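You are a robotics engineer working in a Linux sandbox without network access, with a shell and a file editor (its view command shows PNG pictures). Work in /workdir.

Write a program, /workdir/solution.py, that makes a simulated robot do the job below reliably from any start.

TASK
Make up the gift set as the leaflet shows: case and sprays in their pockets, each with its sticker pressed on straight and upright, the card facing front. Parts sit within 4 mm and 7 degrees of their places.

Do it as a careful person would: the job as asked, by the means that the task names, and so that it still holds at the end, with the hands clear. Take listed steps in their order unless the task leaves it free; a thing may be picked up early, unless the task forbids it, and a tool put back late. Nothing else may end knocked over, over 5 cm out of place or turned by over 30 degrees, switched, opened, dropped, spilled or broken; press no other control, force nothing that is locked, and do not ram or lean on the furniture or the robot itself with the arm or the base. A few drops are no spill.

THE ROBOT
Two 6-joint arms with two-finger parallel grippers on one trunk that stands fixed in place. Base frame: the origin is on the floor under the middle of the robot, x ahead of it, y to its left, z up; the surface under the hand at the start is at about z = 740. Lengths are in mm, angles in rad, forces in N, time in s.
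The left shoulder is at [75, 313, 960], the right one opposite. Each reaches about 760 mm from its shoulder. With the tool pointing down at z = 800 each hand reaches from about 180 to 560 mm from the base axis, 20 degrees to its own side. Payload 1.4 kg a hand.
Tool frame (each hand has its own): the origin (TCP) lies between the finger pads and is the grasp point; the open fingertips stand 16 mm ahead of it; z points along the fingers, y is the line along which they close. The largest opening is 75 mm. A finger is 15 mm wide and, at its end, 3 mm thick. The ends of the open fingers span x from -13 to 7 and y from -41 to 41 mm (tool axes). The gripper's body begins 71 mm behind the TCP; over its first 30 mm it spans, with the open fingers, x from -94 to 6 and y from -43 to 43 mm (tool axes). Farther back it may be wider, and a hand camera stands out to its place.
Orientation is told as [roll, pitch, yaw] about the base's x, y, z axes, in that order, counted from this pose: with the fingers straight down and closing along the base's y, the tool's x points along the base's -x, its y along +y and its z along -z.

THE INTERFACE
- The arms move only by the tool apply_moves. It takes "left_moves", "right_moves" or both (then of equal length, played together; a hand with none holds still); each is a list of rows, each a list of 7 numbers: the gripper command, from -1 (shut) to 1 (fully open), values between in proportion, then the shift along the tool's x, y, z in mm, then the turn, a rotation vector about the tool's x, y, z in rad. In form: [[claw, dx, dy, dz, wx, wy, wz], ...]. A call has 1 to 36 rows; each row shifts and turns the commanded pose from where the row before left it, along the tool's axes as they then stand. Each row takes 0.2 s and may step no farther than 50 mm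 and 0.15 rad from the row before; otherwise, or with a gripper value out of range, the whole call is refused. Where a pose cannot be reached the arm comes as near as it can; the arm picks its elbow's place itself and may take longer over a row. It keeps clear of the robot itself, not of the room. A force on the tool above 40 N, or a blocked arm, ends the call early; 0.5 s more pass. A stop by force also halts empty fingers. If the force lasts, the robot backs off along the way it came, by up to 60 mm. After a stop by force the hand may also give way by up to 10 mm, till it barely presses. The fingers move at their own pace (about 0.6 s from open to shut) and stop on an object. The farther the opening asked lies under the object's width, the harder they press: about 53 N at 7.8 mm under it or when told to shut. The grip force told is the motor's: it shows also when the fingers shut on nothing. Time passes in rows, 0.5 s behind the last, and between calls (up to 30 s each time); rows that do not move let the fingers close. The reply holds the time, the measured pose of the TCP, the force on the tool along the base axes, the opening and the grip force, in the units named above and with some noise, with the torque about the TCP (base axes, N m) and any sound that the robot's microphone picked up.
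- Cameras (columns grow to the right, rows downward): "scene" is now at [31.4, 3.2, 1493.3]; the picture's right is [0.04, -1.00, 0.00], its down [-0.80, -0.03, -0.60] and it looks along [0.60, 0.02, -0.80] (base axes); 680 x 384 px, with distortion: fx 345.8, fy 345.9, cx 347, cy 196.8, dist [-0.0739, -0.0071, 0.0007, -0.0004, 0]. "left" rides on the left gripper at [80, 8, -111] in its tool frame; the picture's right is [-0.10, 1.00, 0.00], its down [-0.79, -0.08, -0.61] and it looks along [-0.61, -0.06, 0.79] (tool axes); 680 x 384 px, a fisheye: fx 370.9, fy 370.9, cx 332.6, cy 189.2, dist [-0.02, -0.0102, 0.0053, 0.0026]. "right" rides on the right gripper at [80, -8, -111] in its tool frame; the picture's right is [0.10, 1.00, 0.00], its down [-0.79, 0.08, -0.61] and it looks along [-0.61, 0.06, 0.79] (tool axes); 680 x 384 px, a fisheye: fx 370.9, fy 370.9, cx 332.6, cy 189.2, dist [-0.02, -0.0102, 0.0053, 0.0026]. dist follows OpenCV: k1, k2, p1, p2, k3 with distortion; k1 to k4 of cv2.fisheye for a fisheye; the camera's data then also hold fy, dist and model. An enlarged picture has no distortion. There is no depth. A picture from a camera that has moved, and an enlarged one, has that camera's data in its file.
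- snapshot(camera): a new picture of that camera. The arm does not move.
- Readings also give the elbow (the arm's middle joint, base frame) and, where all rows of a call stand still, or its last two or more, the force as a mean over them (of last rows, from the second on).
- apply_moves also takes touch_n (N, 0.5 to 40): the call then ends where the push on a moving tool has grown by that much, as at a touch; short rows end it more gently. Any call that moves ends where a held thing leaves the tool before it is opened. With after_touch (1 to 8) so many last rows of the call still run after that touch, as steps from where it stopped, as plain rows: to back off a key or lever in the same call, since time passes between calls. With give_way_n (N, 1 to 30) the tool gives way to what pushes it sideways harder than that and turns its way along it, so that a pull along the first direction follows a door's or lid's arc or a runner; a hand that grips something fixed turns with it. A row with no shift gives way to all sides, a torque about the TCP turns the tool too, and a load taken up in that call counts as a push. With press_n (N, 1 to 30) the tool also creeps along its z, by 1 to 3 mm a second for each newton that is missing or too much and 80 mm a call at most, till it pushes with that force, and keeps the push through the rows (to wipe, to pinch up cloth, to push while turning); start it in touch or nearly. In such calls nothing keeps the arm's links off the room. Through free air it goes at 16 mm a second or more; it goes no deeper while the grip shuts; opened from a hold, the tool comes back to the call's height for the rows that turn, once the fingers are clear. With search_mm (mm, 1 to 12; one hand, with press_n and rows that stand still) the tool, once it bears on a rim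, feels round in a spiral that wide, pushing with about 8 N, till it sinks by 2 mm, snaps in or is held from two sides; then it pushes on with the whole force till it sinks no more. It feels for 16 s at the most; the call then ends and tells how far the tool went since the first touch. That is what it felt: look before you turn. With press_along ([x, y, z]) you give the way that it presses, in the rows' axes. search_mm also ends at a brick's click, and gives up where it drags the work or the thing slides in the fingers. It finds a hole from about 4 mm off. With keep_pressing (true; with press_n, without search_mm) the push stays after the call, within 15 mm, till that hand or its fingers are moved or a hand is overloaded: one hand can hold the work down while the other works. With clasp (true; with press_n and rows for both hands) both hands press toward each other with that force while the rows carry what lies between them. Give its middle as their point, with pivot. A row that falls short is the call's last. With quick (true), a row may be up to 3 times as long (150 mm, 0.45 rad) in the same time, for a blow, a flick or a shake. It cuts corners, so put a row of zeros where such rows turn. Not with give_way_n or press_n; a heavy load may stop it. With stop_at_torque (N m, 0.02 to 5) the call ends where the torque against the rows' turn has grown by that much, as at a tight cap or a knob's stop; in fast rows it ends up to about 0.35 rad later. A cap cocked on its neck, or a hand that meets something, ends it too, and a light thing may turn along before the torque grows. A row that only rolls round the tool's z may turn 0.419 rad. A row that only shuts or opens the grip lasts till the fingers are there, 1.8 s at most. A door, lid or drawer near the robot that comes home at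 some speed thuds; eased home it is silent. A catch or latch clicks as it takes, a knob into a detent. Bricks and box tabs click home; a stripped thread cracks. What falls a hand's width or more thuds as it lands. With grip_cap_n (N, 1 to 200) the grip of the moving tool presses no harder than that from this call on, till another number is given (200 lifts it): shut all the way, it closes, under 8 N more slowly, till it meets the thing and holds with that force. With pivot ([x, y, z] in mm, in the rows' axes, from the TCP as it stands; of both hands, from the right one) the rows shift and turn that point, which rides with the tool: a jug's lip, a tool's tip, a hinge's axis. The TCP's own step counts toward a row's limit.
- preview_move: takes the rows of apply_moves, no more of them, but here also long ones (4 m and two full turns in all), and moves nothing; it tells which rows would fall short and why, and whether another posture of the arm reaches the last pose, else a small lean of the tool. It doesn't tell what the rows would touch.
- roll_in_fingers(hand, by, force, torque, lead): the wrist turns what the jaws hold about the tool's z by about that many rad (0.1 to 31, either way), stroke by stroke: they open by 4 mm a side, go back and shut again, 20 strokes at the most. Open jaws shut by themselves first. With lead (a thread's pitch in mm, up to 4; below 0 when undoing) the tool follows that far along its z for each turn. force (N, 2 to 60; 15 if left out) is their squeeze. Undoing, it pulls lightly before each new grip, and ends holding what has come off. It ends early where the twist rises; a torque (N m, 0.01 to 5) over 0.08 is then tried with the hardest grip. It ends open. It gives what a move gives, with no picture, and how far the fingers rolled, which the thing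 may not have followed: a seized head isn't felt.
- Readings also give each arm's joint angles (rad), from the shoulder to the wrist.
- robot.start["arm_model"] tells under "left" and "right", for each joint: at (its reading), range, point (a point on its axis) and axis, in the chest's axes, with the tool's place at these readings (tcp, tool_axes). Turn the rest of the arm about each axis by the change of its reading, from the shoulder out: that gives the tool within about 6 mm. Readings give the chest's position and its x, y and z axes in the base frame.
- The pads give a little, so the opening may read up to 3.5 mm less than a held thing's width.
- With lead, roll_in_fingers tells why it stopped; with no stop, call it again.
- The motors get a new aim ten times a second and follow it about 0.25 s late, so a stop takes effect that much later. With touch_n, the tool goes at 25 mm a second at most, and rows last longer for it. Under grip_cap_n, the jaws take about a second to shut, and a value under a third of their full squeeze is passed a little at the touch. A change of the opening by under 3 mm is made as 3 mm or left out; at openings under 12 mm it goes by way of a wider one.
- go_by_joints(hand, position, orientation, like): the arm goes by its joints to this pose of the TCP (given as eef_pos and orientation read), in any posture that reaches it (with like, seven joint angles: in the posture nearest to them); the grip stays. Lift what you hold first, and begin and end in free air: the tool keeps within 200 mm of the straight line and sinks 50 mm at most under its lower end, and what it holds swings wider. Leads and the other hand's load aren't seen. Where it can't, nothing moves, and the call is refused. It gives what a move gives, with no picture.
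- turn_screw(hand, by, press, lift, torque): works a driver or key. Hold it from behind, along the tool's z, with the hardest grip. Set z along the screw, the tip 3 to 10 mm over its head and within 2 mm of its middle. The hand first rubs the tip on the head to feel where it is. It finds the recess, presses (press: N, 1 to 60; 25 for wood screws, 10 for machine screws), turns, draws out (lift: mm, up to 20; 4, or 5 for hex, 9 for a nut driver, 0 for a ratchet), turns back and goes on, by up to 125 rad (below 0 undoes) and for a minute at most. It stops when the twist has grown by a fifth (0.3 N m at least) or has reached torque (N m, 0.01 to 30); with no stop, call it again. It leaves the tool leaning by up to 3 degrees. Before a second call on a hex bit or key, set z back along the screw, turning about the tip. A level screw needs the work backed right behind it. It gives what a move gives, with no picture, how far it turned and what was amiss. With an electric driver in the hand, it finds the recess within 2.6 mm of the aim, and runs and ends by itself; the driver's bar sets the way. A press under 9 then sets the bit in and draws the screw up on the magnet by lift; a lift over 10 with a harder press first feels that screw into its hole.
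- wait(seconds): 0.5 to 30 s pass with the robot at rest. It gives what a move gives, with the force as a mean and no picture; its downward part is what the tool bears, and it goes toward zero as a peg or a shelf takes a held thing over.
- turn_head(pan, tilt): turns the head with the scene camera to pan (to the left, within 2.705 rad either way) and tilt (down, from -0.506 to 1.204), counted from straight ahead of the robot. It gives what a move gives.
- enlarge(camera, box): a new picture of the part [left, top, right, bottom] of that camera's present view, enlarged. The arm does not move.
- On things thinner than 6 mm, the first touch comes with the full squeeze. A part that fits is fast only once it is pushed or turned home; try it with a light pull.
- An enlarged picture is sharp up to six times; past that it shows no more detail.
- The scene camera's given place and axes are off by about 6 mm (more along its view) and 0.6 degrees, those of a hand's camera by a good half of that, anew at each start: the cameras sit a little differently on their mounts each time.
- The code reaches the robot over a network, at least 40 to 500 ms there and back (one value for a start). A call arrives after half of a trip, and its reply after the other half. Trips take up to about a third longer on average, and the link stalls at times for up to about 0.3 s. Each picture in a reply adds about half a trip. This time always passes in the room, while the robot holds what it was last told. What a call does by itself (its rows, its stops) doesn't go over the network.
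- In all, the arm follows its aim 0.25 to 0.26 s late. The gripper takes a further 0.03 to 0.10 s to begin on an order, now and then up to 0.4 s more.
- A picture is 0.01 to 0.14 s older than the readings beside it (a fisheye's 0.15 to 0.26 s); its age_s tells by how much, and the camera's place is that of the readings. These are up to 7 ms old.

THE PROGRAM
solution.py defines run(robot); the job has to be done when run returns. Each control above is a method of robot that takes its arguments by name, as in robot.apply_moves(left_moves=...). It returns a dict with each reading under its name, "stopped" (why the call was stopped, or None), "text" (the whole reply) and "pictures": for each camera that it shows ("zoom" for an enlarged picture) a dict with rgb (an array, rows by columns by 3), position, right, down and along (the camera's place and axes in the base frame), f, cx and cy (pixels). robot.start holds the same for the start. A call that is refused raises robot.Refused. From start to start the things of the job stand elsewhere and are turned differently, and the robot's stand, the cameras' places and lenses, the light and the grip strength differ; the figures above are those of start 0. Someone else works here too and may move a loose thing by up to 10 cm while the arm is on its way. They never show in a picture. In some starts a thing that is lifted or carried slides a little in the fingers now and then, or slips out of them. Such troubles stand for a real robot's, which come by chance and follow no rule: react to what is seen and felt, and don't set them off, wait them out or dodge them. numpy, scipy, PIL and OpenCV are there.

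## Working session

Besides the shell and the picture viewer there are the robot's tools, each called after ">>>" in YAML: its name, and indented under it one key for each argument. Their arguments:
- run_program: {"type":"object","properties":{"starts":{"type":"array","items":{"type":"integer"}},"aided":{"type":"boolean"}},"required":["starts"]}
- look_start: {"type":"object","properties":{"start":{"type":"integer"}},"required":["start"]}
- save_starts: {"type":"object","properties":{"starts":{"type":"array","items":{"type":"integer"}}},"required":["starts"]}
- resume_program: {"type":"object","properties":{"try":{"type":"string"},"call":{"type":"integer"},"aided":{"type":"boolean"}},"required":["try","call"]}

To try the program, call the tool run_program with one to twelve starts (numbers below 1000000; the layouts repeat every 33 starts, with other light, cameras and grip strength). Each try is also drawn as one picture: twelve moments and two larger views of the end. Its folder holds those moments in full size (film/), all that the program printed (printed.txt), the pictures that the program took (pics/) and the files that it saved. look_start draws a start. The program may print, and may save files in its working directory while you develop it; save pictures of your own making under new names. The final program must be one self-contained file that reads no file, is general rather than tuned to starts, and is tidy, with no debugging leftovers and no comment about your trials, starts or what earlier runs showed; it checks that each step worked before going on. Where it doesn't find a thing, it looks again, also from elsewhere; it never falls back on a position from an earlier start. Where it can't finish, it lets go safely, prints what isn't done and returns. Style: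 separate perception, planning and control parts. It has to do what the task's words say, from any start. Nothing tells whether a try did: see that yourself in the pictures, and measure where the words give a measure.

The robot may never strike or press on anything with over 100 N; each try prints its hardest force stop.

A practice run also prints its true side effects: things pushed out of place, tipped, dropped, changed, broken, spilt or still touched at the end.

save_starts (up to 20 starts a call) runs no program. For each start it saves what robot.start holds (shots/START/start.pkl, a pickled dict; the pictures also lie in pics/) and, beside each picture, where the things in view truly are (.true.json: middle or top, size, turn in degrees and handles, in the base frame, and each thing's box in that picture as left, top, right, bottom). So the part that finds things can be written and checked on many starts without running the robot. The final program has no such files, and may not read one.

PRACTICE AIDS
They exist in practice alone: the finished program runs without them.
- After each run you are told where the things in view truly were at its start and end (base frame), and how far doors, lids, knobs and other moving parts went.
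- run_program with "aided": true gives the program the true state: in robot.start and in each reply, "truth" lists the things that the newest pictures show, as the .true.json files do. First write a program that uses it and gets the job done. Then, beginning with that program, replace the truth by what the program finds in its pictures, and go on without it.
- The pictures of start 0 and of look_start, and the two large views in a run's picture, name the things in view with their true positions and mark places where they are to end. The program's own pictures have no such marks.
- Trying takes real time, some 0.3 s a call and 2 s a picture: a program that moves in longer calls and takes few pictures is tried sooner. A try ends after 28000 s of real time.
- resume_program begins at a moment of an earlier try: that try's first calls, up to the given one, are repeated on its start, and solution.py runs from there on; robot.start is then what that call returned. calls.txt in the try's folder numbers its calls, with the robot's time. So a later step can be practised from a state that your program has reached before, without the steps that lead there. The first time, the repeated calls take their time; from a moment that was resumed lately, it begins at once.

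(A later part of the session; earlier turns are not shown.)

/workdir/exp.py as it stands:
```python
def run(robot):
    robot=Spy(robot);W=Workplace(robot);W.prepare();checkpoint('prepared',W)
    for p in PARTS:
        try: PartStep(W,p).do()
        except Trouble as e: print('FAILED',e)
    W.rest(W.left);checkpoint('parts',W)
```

```bash
cd /workdir && wc -l src/*.py dev.py exp.py && cat src/00_head.py src/10_geometry.py src/20_models.py src/30_fit.py
```

```text
   10 src/00_head.py
   95 src/10_geometry.py
   50 src/20_models.py
  178 src/30_fit.py
  118 src/35_things.py
  128 src/40_cameras.py
  182 src/45_scene.py
  263 src/50_arm.py
  181 src/60_plan.py
  237 src/70_job.py
   73 dev.py
    6 exp.py
 1521 total
"""Makes up the gift set: case and sprays into their pockets, stickers on, card into its slot."""

from collections import namedtuple
from functools import lru_cache, partial
from itertools import combinations

import cv2
import numpy as np
from scipy.spatial.transform import Rotation

# ---------------------------------------------------------------------------
# Geometry: poses are 4 x 4 matrices, twists are (shift in mm, turn in rad)
# ---------------------------------------------------------------------------

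X, Y, Z = np.eye(3)
TOOL_DOWN = np.diag([-1.0, 1.0, -1.0])
norm = np.linalg.norm
rad = np.radians


def unit(vector):
    vector = np.asarray(vector, float)
    return vector / norm(vector)


def rotation(vector):
    return cv2.Rodrigues(np.asarray(vector, float))[0]


def rotation_vector(matrix):
    return Rotation.from_matrix(matrix).as_rotvec()


def make_pose(position=(0, 0, 0), axes=np.eye(3)):
    pose = np.eye(4)
    pose[:3, :3], pose[:3, 3] = axes, position
    return pose


def flat_pose(position, yaw):
    return make_pose(position, rotation(Z * yaw))


def axes_from(z, y):
    """Axes with the given z and a y as near as possible to the given one."""
    z = unit(z)
    y = unit(y - z * np.dot(y, z))
    return np.column_stack([np.cross(y, z), y, z])


def inverse(pose):
    return make_pose(-pose[:3, :3].T @ pose[:3, 3], pose[:3, :3].T)


def transform(pose, points):
    return np.asarray(points, float) @ pose[:3, :3].T + pose[:3, 3]


def shifted(pose, shift):
    return make_pose(pose[:3, 3] + shift, pose[:3, :3])


def displaced(pose, twist):
    """The pose shifted, and turned about its own origin, in base axes."""
    return make_pose(pose[:3, 3] + twist[:3], rotation(twist[3:]) @ pose[:3, :3])


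def difference(pose, reference):
    """The twist that takes the reference to the pose."""
    turn = rotation_vector(pose[:3, :3] @ reference[:3, :3].T)
    return np.concatenate([pose[:3, 3] - reference[:3, 3], turn])


def turn_about(axis, centre, point):
    """The twist at a point that a turn about an axis through a centre makes."""
    return np.concatenate([np.cross(axis, point - centre), axis])


def yaw_of(pose):
    return np.arctan2(pose[1, 0], pose[0, 0])


def wrapped(angle):
    return (angle + np.pi) % (2 * np.pi) - np.pi


def ramp(value, low, high):
    return np.clip((value - low) / (high - low), 0.0, 1.0)


def rounded_rectangle(length, width, radius=0.0):
    """Outline points (x along the length, y along the width)."""
    arc = np.linspace(0, np.pi / 2, 6) if radius else np.array([np.pi / 4])
    points = []
    for quarter, signs in enumerate([(1, 1), (-1, 1), (-1, -1), (1, -1)]):
        angles = arc + quarter * np.pi / 2
        corner = np.array(signs) * [length / 2 - radius, width / 2 - radius]
        points.append(corner + radius * np.column_stack([np.cos(angles), np.sin(angles)]))
    return np.vstack(points)


def at_height(outline, z):
    return np.column_stack([outline, np.full(len(outline), float(z))])


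# ---------------------------------------------------------------------------
# What is known beforehand: the shapes of the gripper and of the things (mm)
# ---------------------------------------------------------------------------

FULL_OPENING = 75.0
TIP = 16.0
# Cross sections of a finger in the tool frame: z, x from, x to, thickness.
FINGER = [(16.0, -4.7, 5.0, 1.4), (11.8, -10.3, 7.8, 1.6), (-14.8, -29.1, 7.9, 6.3),
          (-50.3, -63.8, 8.6, 20.5), (-72.0, -94.0, 8.6, 23.0)]

TABLE_Z = 740.0
MAT_Z = 748.0
BOX_Z = 772.0
LINER_Z = 814.3

# The frame of the box: origin in the middle of its top, x to the back, y to the left.
BOX_SIZE = (158.0, 236.0)
POCKET_X = -12.0
SLOT_X = 63.0
SLOT_DEPTH = 18.0
MAT_MIDDLE, MAT_SIZE = (45.0, 0.0), (290.0, 780.0)

# The frame of the card: origin in the middle of its lower edge, x through it, z up.
CARD_WIDTH, CARD_HEIGHT = 160.0, 122.0
BAR_FLOOR_Z, BAR_TOP_Z = 750.0, 766.0


def finger_sections(gap, side):
    return [np.array([[x, side * (gap / 2 + y), z] for x in (back, front) for y in (0, thickness)])
            for z, back, front, thickness in FINGER]


def gripper_bodies(gap):
    """The gripper as convex bodies in the tool frame."""
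    bodies = [cuboid((-94, -41, -90), (9, 41, -66))]
    for side in (-1, 1):
        sections = finger_sections(gap, side)
        bodies += [np.vstack(sections[:3]), np.vstack(sections[2:])]
    return bodies




def cuboid(low, high):
    return np.array([[x, y, z] for x in (low[0], high[0]) for y in (low[1], high[1]) for z in (low[2], high[2])], float)


def hand_bodies(gap):
    """The gripper with the wrist behind it and the camera on its stick."""
    return gripper_bodies(gap) + [cuboid((-65, -38, -215), (30, 38, -90)), cuboid((30, -18, -135), (102, 18, -98))]
# ---------------------------------------------------------------------------
# Perception: pictures, and fitting a known outline to them
# ---------------------------------------------------------------------------

class View:
    """An enlarged (undistorted) picture with the pose of its camera."""

    def __init__(self, picture, pose, gains=None):
        self.rgb = cv2.GaussianBlur(np.asarray(picture["rgb"], np.float32), (0, 0), 0.7)
        if gains is not None:
            self.rgb *= np.float32(gains)
        self.f = float(picture["f"])
        self.centre = np.array([picture["cx"], picture["cy"]], float)
        self.pose = pose
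        self.hidden = []

    @property
    def eye(self):
        return self.pose[:3, 3]

    def project(self, points):
        local = (np.asarray(points, float) - self.eye) @ self.pose[:3, :3]
        return local[..., :2] / np.maximum(local[..., 2:], 1.0) * self.f + self.centre

    def on_level(self, pixels, z):
        """Where the rays through these pixels meet the height z."""
        flat = (np.asarray(pixels, float) - self.centre) / self.f
        rays = np.concatenate([flat, np.ones_like(flat[..., :1])], -1) @ self.pose[:3, :3].T
        return self.eye + rays * (z - self.eye[2]) / rays[..., 2:]

    def colours(self, pixels):
        pixels = np.asarray(pixels, np.float32)
        grid = pixels if pixels.ndim == 3 else pixels[None]
        found = cv2.remap(self.rgb, grid, None, cv2.INTER_LINEAR, borderMode=cv2.BORDER_REPLICATE)
        return found.reshape(pixels.shape[:-1] + (3,))

    def shows(self, pixels, margin=2):
        """Which pixels lie in the picture and outside all that is known to be in the way."""
        size = np.array(self.rgb.shape[1::-1])
        seen = np.all((pixels >= margin) & (pixels < size - margin), -1)
        for outline in self.hidden:
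            seen &= ~within(outline, pixels, 2.0)
        return seen

    def hide(self, points):
        """Marks the convex body with these corners as being in the way."""
        pixels = self.project(points)
        self.hidden.append(pixels[hull_order(pixels)])


def hull_order(pixels):
    return cv2.convexHull(pixels.astype(np.float32), returnPoints=False).ravel()


def outward_normals(polygon):
    along = np.roll(polygon, -1, 0) - polygon
    return np.column_stack([along[:, 1], -along[:, 0]]) / (norm(along, axis=1)[:, None] + 1e-9)


def within(polygon, pixels, margin=0.0):
    normals = outward_normals(polygon)
    return np.all(pixels @ normals.T - np.sum(polygon * normals, 1) < margin, -1)


Piece = namedtuple("Piece", "corners test solid", defaults=(False,))
Piece.__doc__ = """A convex part of a thing, with a test of the colours on both sides of its outline.
A solid piece hides the outlines of the other pieces."""

Fit = namedtuple("Fit", "pose support seen covariance")
Fit.__doc__ = """A fitted pose, the share of the seen outline that lies on edges, and the share seen."""


def outline_samples(view, pieces, pose, spacing):
    """Points on each piece's outline as seen from the view, with their normals in the picture."""
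    shapes = []
    for piece in pieces:
        corners = transform(pose, piece.corners)
        pixels = view.project(corners)
        order = hull_order(pixels)
        shapes.append((corners[order], pixels[order]))
    samples = []
    for index, (corners, polygon) in enumerate(shapes):
        sides = np.roll(corners, -1, 0) - corners
        lengths = norm(sides, axis=1) + 1e-9
        ends = np.cumsum(lengths)
        places = np.arange(spacing / 2, ends[-1], spacing)
        side = np.searchsorted(ends, places)
        points = corners[side] + sides[side] * (1 - (ends[side] - places) / lengths[side])[:, None]
        pixels = view.project(points)
        free = np.ones(len(points), bool)
        for other, piece in enumerate(pieces):
            if piece.solid and other != index:
                free &= ~within(shapes[other][1], pixels, 1.0)
        samples.append((points[free], outward_normals(polygon)[side][free]))
    return samples


def edge_candidates(view, pixels, normals, reach, test, count=4):
    """For each pixel the best edges along its normal: their offsets and strengths."""
    steps = np.arange(-reach - 2, reach + 3, dtype=float)
    lines = pixels[:, None] + steps[None, :, None] * normals[:, None]
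    colours = view.colours(lines)
    slope = norm(colours[:, 2:] - colours[:, :-2], axis=2)
    before, here, after = slope[:, :-2], slope[:, 1:-1], slope[:, 2:]
    contrast = here / (colours[:, 2:-2].sum(2) + 60.0)
    strength = contrast ** 2 / (contrast ** 2 + 0.02 ** 2) * test(colours[:, :-4], colours[:, 4:])
    strength *= (here >= before) & (here > after) & view.shows(lines[:, 2:-2])
    offsets = steps[2:-2] + 0.5 * (before - after) / np.minimum(before - 2 * here + after, -1e-6)
    best = np.argsort(-strength, axis=1)[:, :count]
    return np.take_along_axis(offsets, best, 1).clip(-2 * reach, 2 * reach), np.take_along_axis(strength, best, 1)


def pixel_jacobian(view, points, normals, origin):
    """How far each point moves along its normal, in pixels, for a twist about the origin."""
    axes = view.pose[:3, :3]
    local = (points - view.eye) @ axes
    depth = np.maximum(local[:, 2:], 1.0)
    pull = np.column_stack([normals, -np.sum(normals * local[:, :2] / depth, 1)]) * view.f / depth @ axes.T
    return np.hstack([pull, np.cross(points - origin, pull)])


def match_edges(jacobian, offsets, strengths, state, starts, widths):
    """Slides an outline onto edge candidates from several starts, and keeps the best result.

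    `state` is the present deviation from the expected pose in standard deviations;
    the starts and the result are steps from there."""
    steps = starts.copy()
    weight = min(1.0, 60.0 / len(offsets))
    for width in widths:
        misses = offsets[None] - (steps @ jacobian.T)[:, :, None]
        likeness = strengths[None] * np.exp(-0.5 * (misses / width) ** 2)
        shares = likeness / (likeness.sum(2, keepdims=True) + 0.15)
        scale = weight / (0.6 * width) ** 2
        information = np.einsum("hn,ni,nj->hij", shares.sum(2) * scale, jacobian, jacobian, optimize=True)
        information += np.eye(len(state))
        pull = ((shares * offsets[None]).sum(2) * scale) @ jacobian - state
        steps = np.linalg.solve(information, pull[..., None])[..., 0]
    misses = offsets[None] - (steps @ jacobian.T)[:, :, None]
    hits = (strengths[None] * np.exp(-0.5 * (misses / widths[-1]) ** 2)).max(2)
    best = np.argmax(2.0 * weight * hits.sum(1) - 0.5 * ((steps + state) ** 2).sum(1))
    return steps[best], hits[best], information[best]


def fit_outline(views, pieces, pose, freedom, spacing=2.0, floor=-np.inf):
    """Fits a thing's pose to pictures. The rows of `freedom` are the twists, one
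    standard deviation each, by which it may differ from the expected pose.
    What lies below the height `floor` is taken as hidden."""
    freedom = np.asarray(freedom, float)
    expected, state = pose, np.zeros(len(freedom))
    random = np.random.default_rng(0)
    for stage, (limit, tries) in enumerate([(150, 48), (14, 12), (5, 1), (4, 1)]):
        found, total = [], 0
        for view in views:
            for piece, (points, normals) in zip(pieces, outline_samples(view, pieces, pose, spacing)):
                seen = view.shows(view.project(points)) & (points[:, 2] > floor)
                total += len(points)
                if seen.any():
                    points, normals = points[seen], normals[seen]
                    moves = pixel_jacobian(view, points, normals, pose[:3, 3]) @ freedom.T
                    found.append((view, piece, points, normals, moves))
        if sum(len(entry[2]) for entry in found) < 12:
            return Fit(expected, 0.0, 0.0, freedom.T @ freedom)
        jacobian = np.vstack([entry[4] for entry in found])
        spread = np.percentile(norm(jacobian, axis=1), 80)
        reach = int(np.clip(3 * spread, 4, limit))
        candidates = [edge_candidates(view, view.project(points), normals, reach, piece.test, 6 if reach > 20 else 3)
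                      for view, piece, points, normals, _ in found]
        offsets, strengths = (np.vstack(part) for part in zip(*candidates))
        starts = random.normal(size=(tries, len(state))) * min(1.2, reach / (2.5 * spread))
        starts[0] = 0
        widths = np.geomspace(max(reach / 5, 1.2), 1.0 if stage else max(1.2, reach / 30), 8)
        step, hits, information = match_edges(jacobian, offsets, strengths, state, starts, widths)
        state = state + step
        pose = displaced(expected, state @ freedom)
    covariance = freedom.T @ np.linalg.solve(information, freedom)
    return Fit(pose, float(np.mean(hits > 0.25)), len(hits) / total, covariance)
```

```bash
cd /workdir && cat src/35_things.py src/40_cameras.py src/45_scene.py
```

```text
# ---------------------------------------------------------------------------
# Perception: how the things look (colours are balanced on the box's white top)
# ---------------------------------------------------------------------------

def redness(colours):
    return np.log((colours[..., 0] + 10) / (colours[..., 1] + 10))


def blueness(colours):
    return np.log((colours[..., 2] + 10) / (colours[..., 1] + 10))


def brightness(colours):
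    return np.log(colours.mean(-1) + 10)


def yellow(colours):
    return ramp(-blueness(colours), 0.4, 0.6) * ramp(redness(colours), 0.4, 0.33) * ramp(redness(colours), -0.05, 0.05)


def pink(colours):
    return ramp(redness(colours), 0.06, 0.36) * ramp(blueness(colours), -0.08, 0.0)


def blue(colours):
    return ramp(blueness(colours) - redness(colours), 0.2, 0.5) * ramp(redness(colours), -0.06, -0.12)


def green(colours):
    return ramp(-redness(colours), 0.15, 0.35) * ramp(-blueness(colours), 0.0, 0.1)


def orange(colours):
    return ramp(redness(colours), 0.25, 0.37) * ramp(-blueness(colours), 0.3, 0.5)


def navy(colours):
    return ramp(blueness(colours), 0.11, 0.2) * ramp(redness(colours), -0.1, -0.05) * ramp(redness(colours), 0.2, 0.1)


def edge_of(colour, step=0.3):
    """A test for edges with more of a colour inside than outside."""
    return lambda inside, outside: ramp(colour(inside) - colour(outside), step / 4, step)


def box_rim(inside, outside):
    warmth = [redness(side) - blueness(side) for side in (inside, outside)]
    return (ramp(inside[..., 2] / (outside[..., 2] + 5), 1.25, 1.6) * ramp(warmth[0], 0.5, 0.35)
            * (0.55 + 0.45 * ramp(warmth[1] - warmth[0], 0.05, 0.2)))


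def box_slot(inside, outside):
    return 0.5 * ramp(outside[..., 2] / (inside[..., 2] + 5), 1.0, 1.15) * ramp(redness(inside) - blueness(inside), 0.45, 0.3)


def clear_plastic(inside, outside):
    lighter = ramp(brightness(inside) - brightness(outside), 0.02, 0.15)
    cooler = ramp(blueness(inside) - blueness(outside), 0.01, 0.06) * (0.6 + 0.4 * ramp(blueness(outside), -0.03, -0.1))
    return np.maximum(lighter, cooler)


def slab(length, width, radius, layers):
    """Corners of a rounded body; each layer is a height and how far it is drawn in."""
    return np.vstack([at_height(rounded_rectangle(length - 2 * inset, width - 2 * inset, radius - inset), z)
                      for z, inset in layers])


def along_x(points):
    return points[:, [2, 0, 1]]


def rod(diameter, begin, end):
    return along_x(slab(diameter, diameter, diameter / 2, [(begin, 0), (end, 0)]))


def spray_pieces(colour):
    body = np.vstack([slab(33.8, 33.8, 8.6, [(-50.2, 1.3), (-49.8, 0.4), (-49, 0), (8.1, 0)]), slab(22.8, 22.8, 11.4, [(15.9, 0)])])
    cap = slab(21, 21, 10.5, [(28.8, 0), (49.7, 0), (51, 1.3)])
    return [Piece(along_x(body), clear_plastic, True), Piece(rod(24.1, 15, 28.8), edge_of(colour), True),
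            Piece(along_x(cap), edge_of(colour, 0.12), True)]


def darker_than_white(inside, outside):
    return ramp(brightness(outside) - brightness(inside), 0.1, 0.4) * ramp(blueness(inside), -0.05, 0.05)


BOX_PIECES = [Piece(at_height(rounded_rectangle(154, 232), 0), box_rim),
              Piece(at_height(rounded_rectangle(4, 163) + [62.5, 0], -1), box_slot)]
CASE_PIECES = [Piece(slab(112.2, 56, 8.2, [(-11.7, 2.2), (-9.5, 0), (10.4, 0), (11.7, 1.2)]), edge_of(yellow))]
CARD_PIECES = [Piece(cuboid((-0.5, -CARD_WIDTH / 2, 0), (0.5, CARD_WIDTH / 2, CARD_HEIGHT)), edge_of(yellow))]


def sticker_pieces(length, width, test):
    """The printed field inside a sticker's white border."""
    return [Piece(at_height(rounded_rectangle(length - 2.4, width - 2.4, 3), 0), test)]


Part = namedtuple("Part", "name colour pieces size balance pocket depth extras")
Part.__doc__ = """A part with its size, the x of its centre of weight, the y and depth of its pocket
and the corners of what sticks out of it. Its frame has the origin in its middle and x along it."""

Sticker = namedtuple("Sticker", "name colour pieces size part middle")
Sticker.__doc__ = """A sticker, the part it goes on and the x of its middle there."""

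KEY_RING = [((14, -33, -3), (38, -10, 3))]
CASE = Part("yellow case", yellow, CASE_PIECES, (112.0, 56.0, 22.0), 0.0, 0.0, 9.0, [])
BLUE_SPRAY = Part("blue spray", blue, spray_pieces(blue), (102.0, 34.0, 34.0), -15.0, -82.0, 12.0, KEY_RING)
PINK_SPRAY = Part("pink spray", pink, spray_pieces(pink), (102.0, 34.0, 34.0), -15.0, 82.0, 12.0, KEY_RING)
PARTS = [CASE, BLUE_SPRAY, PINK_SPRAY]
STICKERS = [Sticker("green sticker", green, sticker_pieces(46, 24, edge_of(green)), (46.0, 24.0), PINK_SPRAY, -21.0),
            Sticker("navy sticker", navy, sticker_pieces(72, 42, darker_than_white), (72.0, 42.0), CASE, 0.0),
            Sticker("orange sticker", orange, sticker_pieces(46, 24, edge_of(orange)), (46.0, 24.0), BLUE_SPRAY, -21.0)]


def part_blocks(part):
    """The room that a part takes, as pairs of opposite corners."""
    half = np.array(part.size) / 2
    return [(-half, half), *part.extras]
# ---------------------------------------------------------------------------
# Perception: the cameras
# ---------------------------------------------------------------------------

def picture_pose(picture):
    axes = np.column_stack([picture["right"], picture["down"], picture["along"]])
    return make_pose(picture["position"], Rotation.from_matrix(axes).as_matrix())


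class Lens:
    """Tells which part of a camera's picture to enlarge."""

    def __init__(self, picture):
        self.size = np.array(np.shape(picture["rgb"])[1::-1])
        self.focal = np.array([picture["f"], picture.get("fy", picture["f"])])
        self.centre = np.array([picture["cx"], picture["cy"]])
        self.bend = picture.get("dist", [0, 0])[:2]
        self.fisheye = picture.get("model") == "fisheye"

    def pixels(self, slopes):
        slope = norm(slopes, axis=-1, keepdims=True) + 1e-9
        radius = np.arctan(slope) if self.fisheye else np.minimum(slope, 1.4)
        radius = radius * (1 + self.bend[0] * radius ** 2 + self.bend[1] * radius ** 4)
        return slopes / slope * radius * self.focal + self.centre

    def window(self, camera, points, margin):
        """A box whose enlargement shows the points with a margin (mm) around them."""
        local = transform(inverse(camera), points)
        depth = np.maximum(local[:, 2:], 30.0)
        low = np.clip(((local[:, :2] - margin) / depth).min(0), -1.15, 1.0)
        high = np.clip(((local[:, :2] + margin) / depth).max(0), low + 0.12, 1.15)
        if self.fisheye:
            middle, half = (low + high) / 2, (high - low).max() / 2
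            middle[1] = np.clip(middle[1], -0.45, 0.45)
            half = np.array([half, min(half, 0.52 - abs(middle[1]))])
            low, high = middle - half, middle + half
        low, high = self.pixels(np.array([low, high]))
        low = np.clip(low, 0, self.size - 20)
        return [int(value) for value in (*low, *np.clip(high, low + 12, self.size))]


def darker_inside(inside, outside):
    return ramp(outside.sum(-1) / (inside.sum(-1) + 10), 1.15, 1.5)


class Camera:
    """What all cameras share: a colour balance, taken from the white top of the box."""

    WHITE_SPOTS = np.array([[x, y, 0] for x in range(-64, 56, 4) for y in (-107, -47, 47, 107)], float)
    gains = None

    def balance(self, view, box):
        pixels = view.project(transform(box, self.WHITE_SPOTS))
        if self.gains is None and view.shows(pixels).sum() > 20:
            white = np.median(view.colours(pixels[view.shows(pixels)]), 0)
            self.gains = white.mean() / white


class HandCamera(Camera):
    """The camera on a hand. Its pictures are placed by the hand's calibrated pose."""

    def __init__(self, robot, arm):
        self.robot, self.arm = robot, arm
        picture = robot.start["pictures"][arm.side]
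        self.lens = Lens(picture)
        self.given_mount = self.mount = inverse(arm.read_pose) @ picture_pose(picture)

    @property
    def pose(self):
        return self.arm.pose @ self.mount

    def look(self, points, margin=15.0):
        """A picture of these points, taken with the arm at rest."""
        for _ in range(3):
            before = self.arm.read_pose[:3, 3]
            box = self.lens.window(self.pose, points, margin)
            picture = self.robot.enlarge(camera=self.arm.side, box=box)["pictures"]["zoom"]
            self.arm.note_pose(picture_pose(picture) @ inverse(self.given_mount))
            if norm(self.arm.read_pose[:3, 3] - before) < 1.0:
                break
        view = View(picture, self.pose, self.gains)
        for body in gripper_bodies(self.arm.gap):
            view.hide(transform(self.arm.pose, body))
        return view

    def find_mount(self):
        """Finds how the camera sits on the hand, from the outline of the open fingers."""
        fingers = [finger_sections(self.arm.gap, side) for side in (-1, 1)]
        view = self.look(transform(self.arm.pose, np.vstack([finger[0] for finger in fingers])), 35.0)
        view.pose, view.hidden = self.mount, []
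        view.hide(cuboid((-90, -90, -35), (12, 90, -35)))
        pieces = [Piece(np.vstack(part), darker_inside, True) for finger in fingers for part in (finger[:3], finger[2:4])]
        freedom = [np.concatenate([axis * 4.0, [0, 0, 0]]) for axis in (X, Y, Z)]
        freedom += [turn_about(axis * 0.004, view.eye, np.zeros(3)) for axis in (X, Y, Z)]
        fit = fit_outline([view], pieces, np.eye(4), freedom, 1.0)
        if fit.support > 0.5:
            self.mount = inverse(fit.pose) @ self.mount
        return fit.support > 0.5

    def fit_landmark(self, view, pieces, pose, least_support=0.6):
        """Corrects the arm's calibration by a thing whose pose is known. Returns whether it could."""
        arm, origin = self.arm, pose[:3, 3]
        fit = fit_outline([view], pieces, pose, np.linalg.cholesky(arm.calibration.doubt(arm.joints, origin)).T * 1.3)
        if fit.support < least_support or fit.seen < 0.2:
            return False
        arm.calibration.correct(arm.joints, origin, -difference(fit.pose, pose), fit.covariance)
        view.pose = self.pose
        return True


class HeadCamera(Camera):
    """The camera on the head."""

    def __init__(self, robot):
        self.robot = robot
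        self.lens = Lens(robot.start["pictures"]["scene"])
        self.pose = picture_pose(robot.start["pictures"]["scene"])

    def turn(self, pan, tilt):
        self.robot.turn_head(pan=pan, tilt=tilt)
        self.robot.wait(seconds=0.5)
        self.pose = picture_pose(self.robot.snapshot(camera="scene")["pictures"]["scene"])

    def look(self, points, margin=15.0):
        reply = self.robot.enlarge(camera="scene", box=self.lens.window(self.pose, points, margin))
        return View(reply["pictures"]["zoom"], self.pose, self.gains)


# ---------------------------------------------------------------------------
# Perception: finding the things
# ---------------------------------------------------------------------------

WORK_LOW, WORK_HIGH = np.array([240.0, -560.0]), np.array([710.0, 620.0])
WORK_AREA = cuboid((330, -480, MAT_Z), (690, 520, MAT_Z))
MAP_STEP = 2.0


def freedom_of(shift, turn, axes=np.eye(3)):
    """Standard deviations along three axes (mm) and about them (degrees), as twists."""
    return np.diag([*shift, *rad(turn)]) @ np.kron(np.eye(2), axes.T)


def best_match(view, feature, z, inner, outer, yaws):
    """Seen from above at height z: where a feature stands out most in a rectangle against
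    a frame around it. Returns that pose and by how much it stands out."""
    grid = np.stack(np.meshgrid(*map(np.arange, WORK_LOW, WORK_HIGH, [MAP_STEP] * 2), [z], indexing="ij"), -1)[:, :, 0]
    pixels = view.project(grid)
    seen = view.shows(pixels)
    values = feature(view.colours(pixels))
    values = np.where(seen, values, np.median(values[seen]) if seen.any() else 0).astype(np.float32)
    span = np.arange(-int(norm(outer) / 2 / MAP_STEP), int(norm(outer) / 2 / MAP_STEP) + 1) * MAP_STEP
    offsets = np.stack(np.meshgrid(span, span, indexing="ij"), -1)
    best = (np.eye(4), -np.inf)
    for yaw in rad(yaws):
        local = 2 * np.abs(offsets @ rotation(Z * yaw)[:2, :2])
        inside = np.all(local <= inner, -1)
        frame = np.all(local <= outer, -1) & np.any(local > (np.array(inner) + outer) / 2, -1)
        scores = cv2.filter2D(values, -1, (inside / inside.sum() - frame / frame.sum()).astype(np.float32))
        place = np.unravel_index(np.argmax(scores), scores.shape)
        if scores[place] > best[1]:
            best = (flat_pose(grid[place], yaw), float(scores[place]))
    return best


def trusted(fit, least_support=0.55):
    return fit.support >= least_support and fit.seen >= 0.25


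class Scene:
    """Where the things are, as last seen."""

    def __init__(self, head):
        self.head = head
        self.box = None
        self.card = None
        self.places = {}

    def pocket(self, part):
        """The pose of a part that sits in its pocket."""
        return self.box @ make_pose([POCKET_X, part.pocket, part.size[2] / 2 - part.depth])

    def is_seated(self, part):
        if part.name not in self.places:
            return False
        twist = difference(self.places[part.name], self.pocket(part))
        return bool(np.all(np.abs(twist) < [3.0, 2.5, 3.0, rad(7), rad(3), rad(3)]))

    def covers(self, middle, size, point, margin=0.0):
        """Whether a rectangle, given in the box's frame, lies under a point."""
        return bool(np.all(np.abs(transform(inverse(self.box), point)[:2] - middle) < np.array(size) / 2 + margin))

    def ground(self, point):
        """The height of what lies under a point."""
        if self.covers((0, 0), BOX_SIZE, point):
            return BOX_Z
        return MAT_Z if self.covers(MAT_MIDDLE, MAT_SIZE, point) else TABLE_Z

    def box_outline(self):
        return transform(self.box, BOX_PIECES[0].corners)

    def outline(self, part, pose=None):
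        return transform(self.places[part.name] if pose is None else pose, cuboid(*part_blocks(part)[0]))

    def find_box(self):
        """Finds the box with the head's camera, and sets that camera right by it."""
        wide = self.head.look(WORK_AREA, 0)
        guess, contrast = best_match(wide, lambda colours: np.log(colours[..., 2] + 10), BOX_Z,
                                     (150, 228), (210, 290), np.arange(-40, 41, 5))
        view = self.head.look(transform(guess, BOX_PIECES[0].corners), 25)
        fit = fit_outline([view], BOX_PIECES, guess, freedom_of((8, 8, 8), (0.7, 0.7, 3)))
        if contrast < 0.25 or not trusted(fit, 0.7):
            return False
        self.box = flat_pose([*fit.pose[:2, 3], BOX_Z], yaw_of(fit.pose))
        view.pose = self.head.pose = self.box @ inverse(fit.pose) @ self.head.pose
        self.head.balance(view, self.box)
        return True

    def sight_box(self, camera, view, *in_the_way):
        """Sets a hand's calibration right by the box in one of its pictures."""
        hidden = list(view.hidden)
        for body in [*in_the_way, *(self.outline(part) for part in PARTS if part.name in self.places)]:
            view.hide(body)
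        found = camera.fit_landmark(view, BOX_PIECES, self.box)
        if found:
            camera.balance(view, self.box)
        view.hidden = hidden
        return found

    def over_box(self, pose):
        return self.covers((0, 0), BOX_SIZE, pose[:3, 3], 25)

    def hide_nearer(self, view, point):
        """Marks the parts that lie between the camera and a point as being in the way."""
        for part in PARTS:
            if part.name in self.places:
                if norm(self.places[part.name][:2, 3] - view.eye[:2]) < norm(point[:2] - view.eye[:2]) - 25:
                    view.hide(self.outline(part))

    def fit_part(self, part, views, pose, shift=5.0, turn=5.0):
        """Fits a lying part. On the box it may lie at any height and askew."""
        if self.over_box(pose):
            return fit_outline(views, part.pieces, pose, freedom_of((shift, shift, 4), (2, 4, turn)), floor=BOX_Z + 1)
        return fit_outline(views, part.pieces, pose, freedom_of((shift, shift, 2), (1, 1.5, turn)))

    def guess_part(self, part, view):
        """Poses to try for a part, from its colour in a picture."""
        lift, z = part.size[2] / 2, MAT_Z
        for _ in range(2):
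            if part is CASE:
                pose, contrast = best_match(view, yellow, z + lift, (108, 52), (140, 84), np.arange(-90, 90, 10))
            else:
                pose, contrast = best_match(view, part.colour, z + lift, (16, 16), (56, 56), [0])
            z = self.ground(pose[:3, 3])
        if contrast < 0.3:
            return []
        if part is CASE:
            return [pose]
        return [flat_pose(pose[:3, 3], yaw) @ make_pose([-23, 0, 0]) for yaw in rad(np.arange(0, 360, 24))]

    def search_part(self, part, camera, area=WORK_AREA):
        """Searches an area for a part. Returns whether it was found."""
        self.places.pop(part.name, None)
        wide = camera.look(area, 0)
        guesses = self.guess_part(part, wide)
        if not guesses:
            return False
        view = camera.look(np.vstack([self.outline(part, guess) for guess in guesses]), 15)
        fit = max((self.fit_part(part, [view], guess, 5.0, 10.0) for guess in guesses), key=lambda fit: fit.support)
        return self.accept(part, self.fit_part(part, [view], self.levelled(part, fit.pose), 3.0, 3.0))

    def levelled(self, part, pose):
        """The pose of a part that lies flat at this place, unless it is on the box."""
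        if self.over_box(pose):
            return pose
        middle = transform(pose, [part.balance, 0, 0])
        return flat_pose([*pose[:2, 3], self.ground(middle) + part.size[2] / 2], yaw_of(pose))

    def accept(self, part, fit):
        if trusted(fit):
            self.places[part.name] = fit.pose
        return trusted(fit)

    def search_sticker(self, sticker, camera, area=WORK_AREA):
        """Searches an area for a sticker on the peel block. Returns whether it was found."""
        inner = np.array(sticker.size) - 4
        guess, contrast = best_match(camera.look(area, 0), sticker.colour, LINER_Z, inner, inner + 24, [-15, 0, 15])
        if contrast < 0.2:
            return False
        view = camera.look(transform(guess, sticker.pieces[0].corners), 25)
        return self.accept(sticker, fit_outline([view], sticker.pieces, guess, freedom_of((4, 4, 0.3), (0.2, 0.2, 8)), 1.0))

    def fit_standing_card(self, view, pose, freedom):
        view.hide(transform(flat_pose(pose[:3, 3], yaw_of(pose)), cuboid((-14, -95, -4), (14, 95, 20))))
        return fit_outline([view], CARD_PIECES, pose, freedom)

    def search_card(self, camera, area=WORK_AREA):
        """Searches an area for the card in its stand. Returns whether it was found."""
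        wide = camera.look(area + [0, 0, 50], 0)
        for part in PARTS:
            if part.name in self.places:
                wide.hide(self.outline(part))
        guess, contrast = best_match(wide, yellow, BAR_FLOOR_Z + CARD_HEIGHT - 6, (8, 150), (36, 190), np.arange(-20, 21, 4))
        if contrast < 0.2:
            return False
        guess[2, 3] = BAR_FLOOR_Z
        view = camera.look(transform(guess, CARD_PIECES[0].corners), 20)
        fit = self.fit_standing_card(view, guess, freedom_of((6, 6, 0.3), (0.2, 3, 2)))
        if trusted(fit):
            self.card = fit.pose
        return trusted(fit)
```

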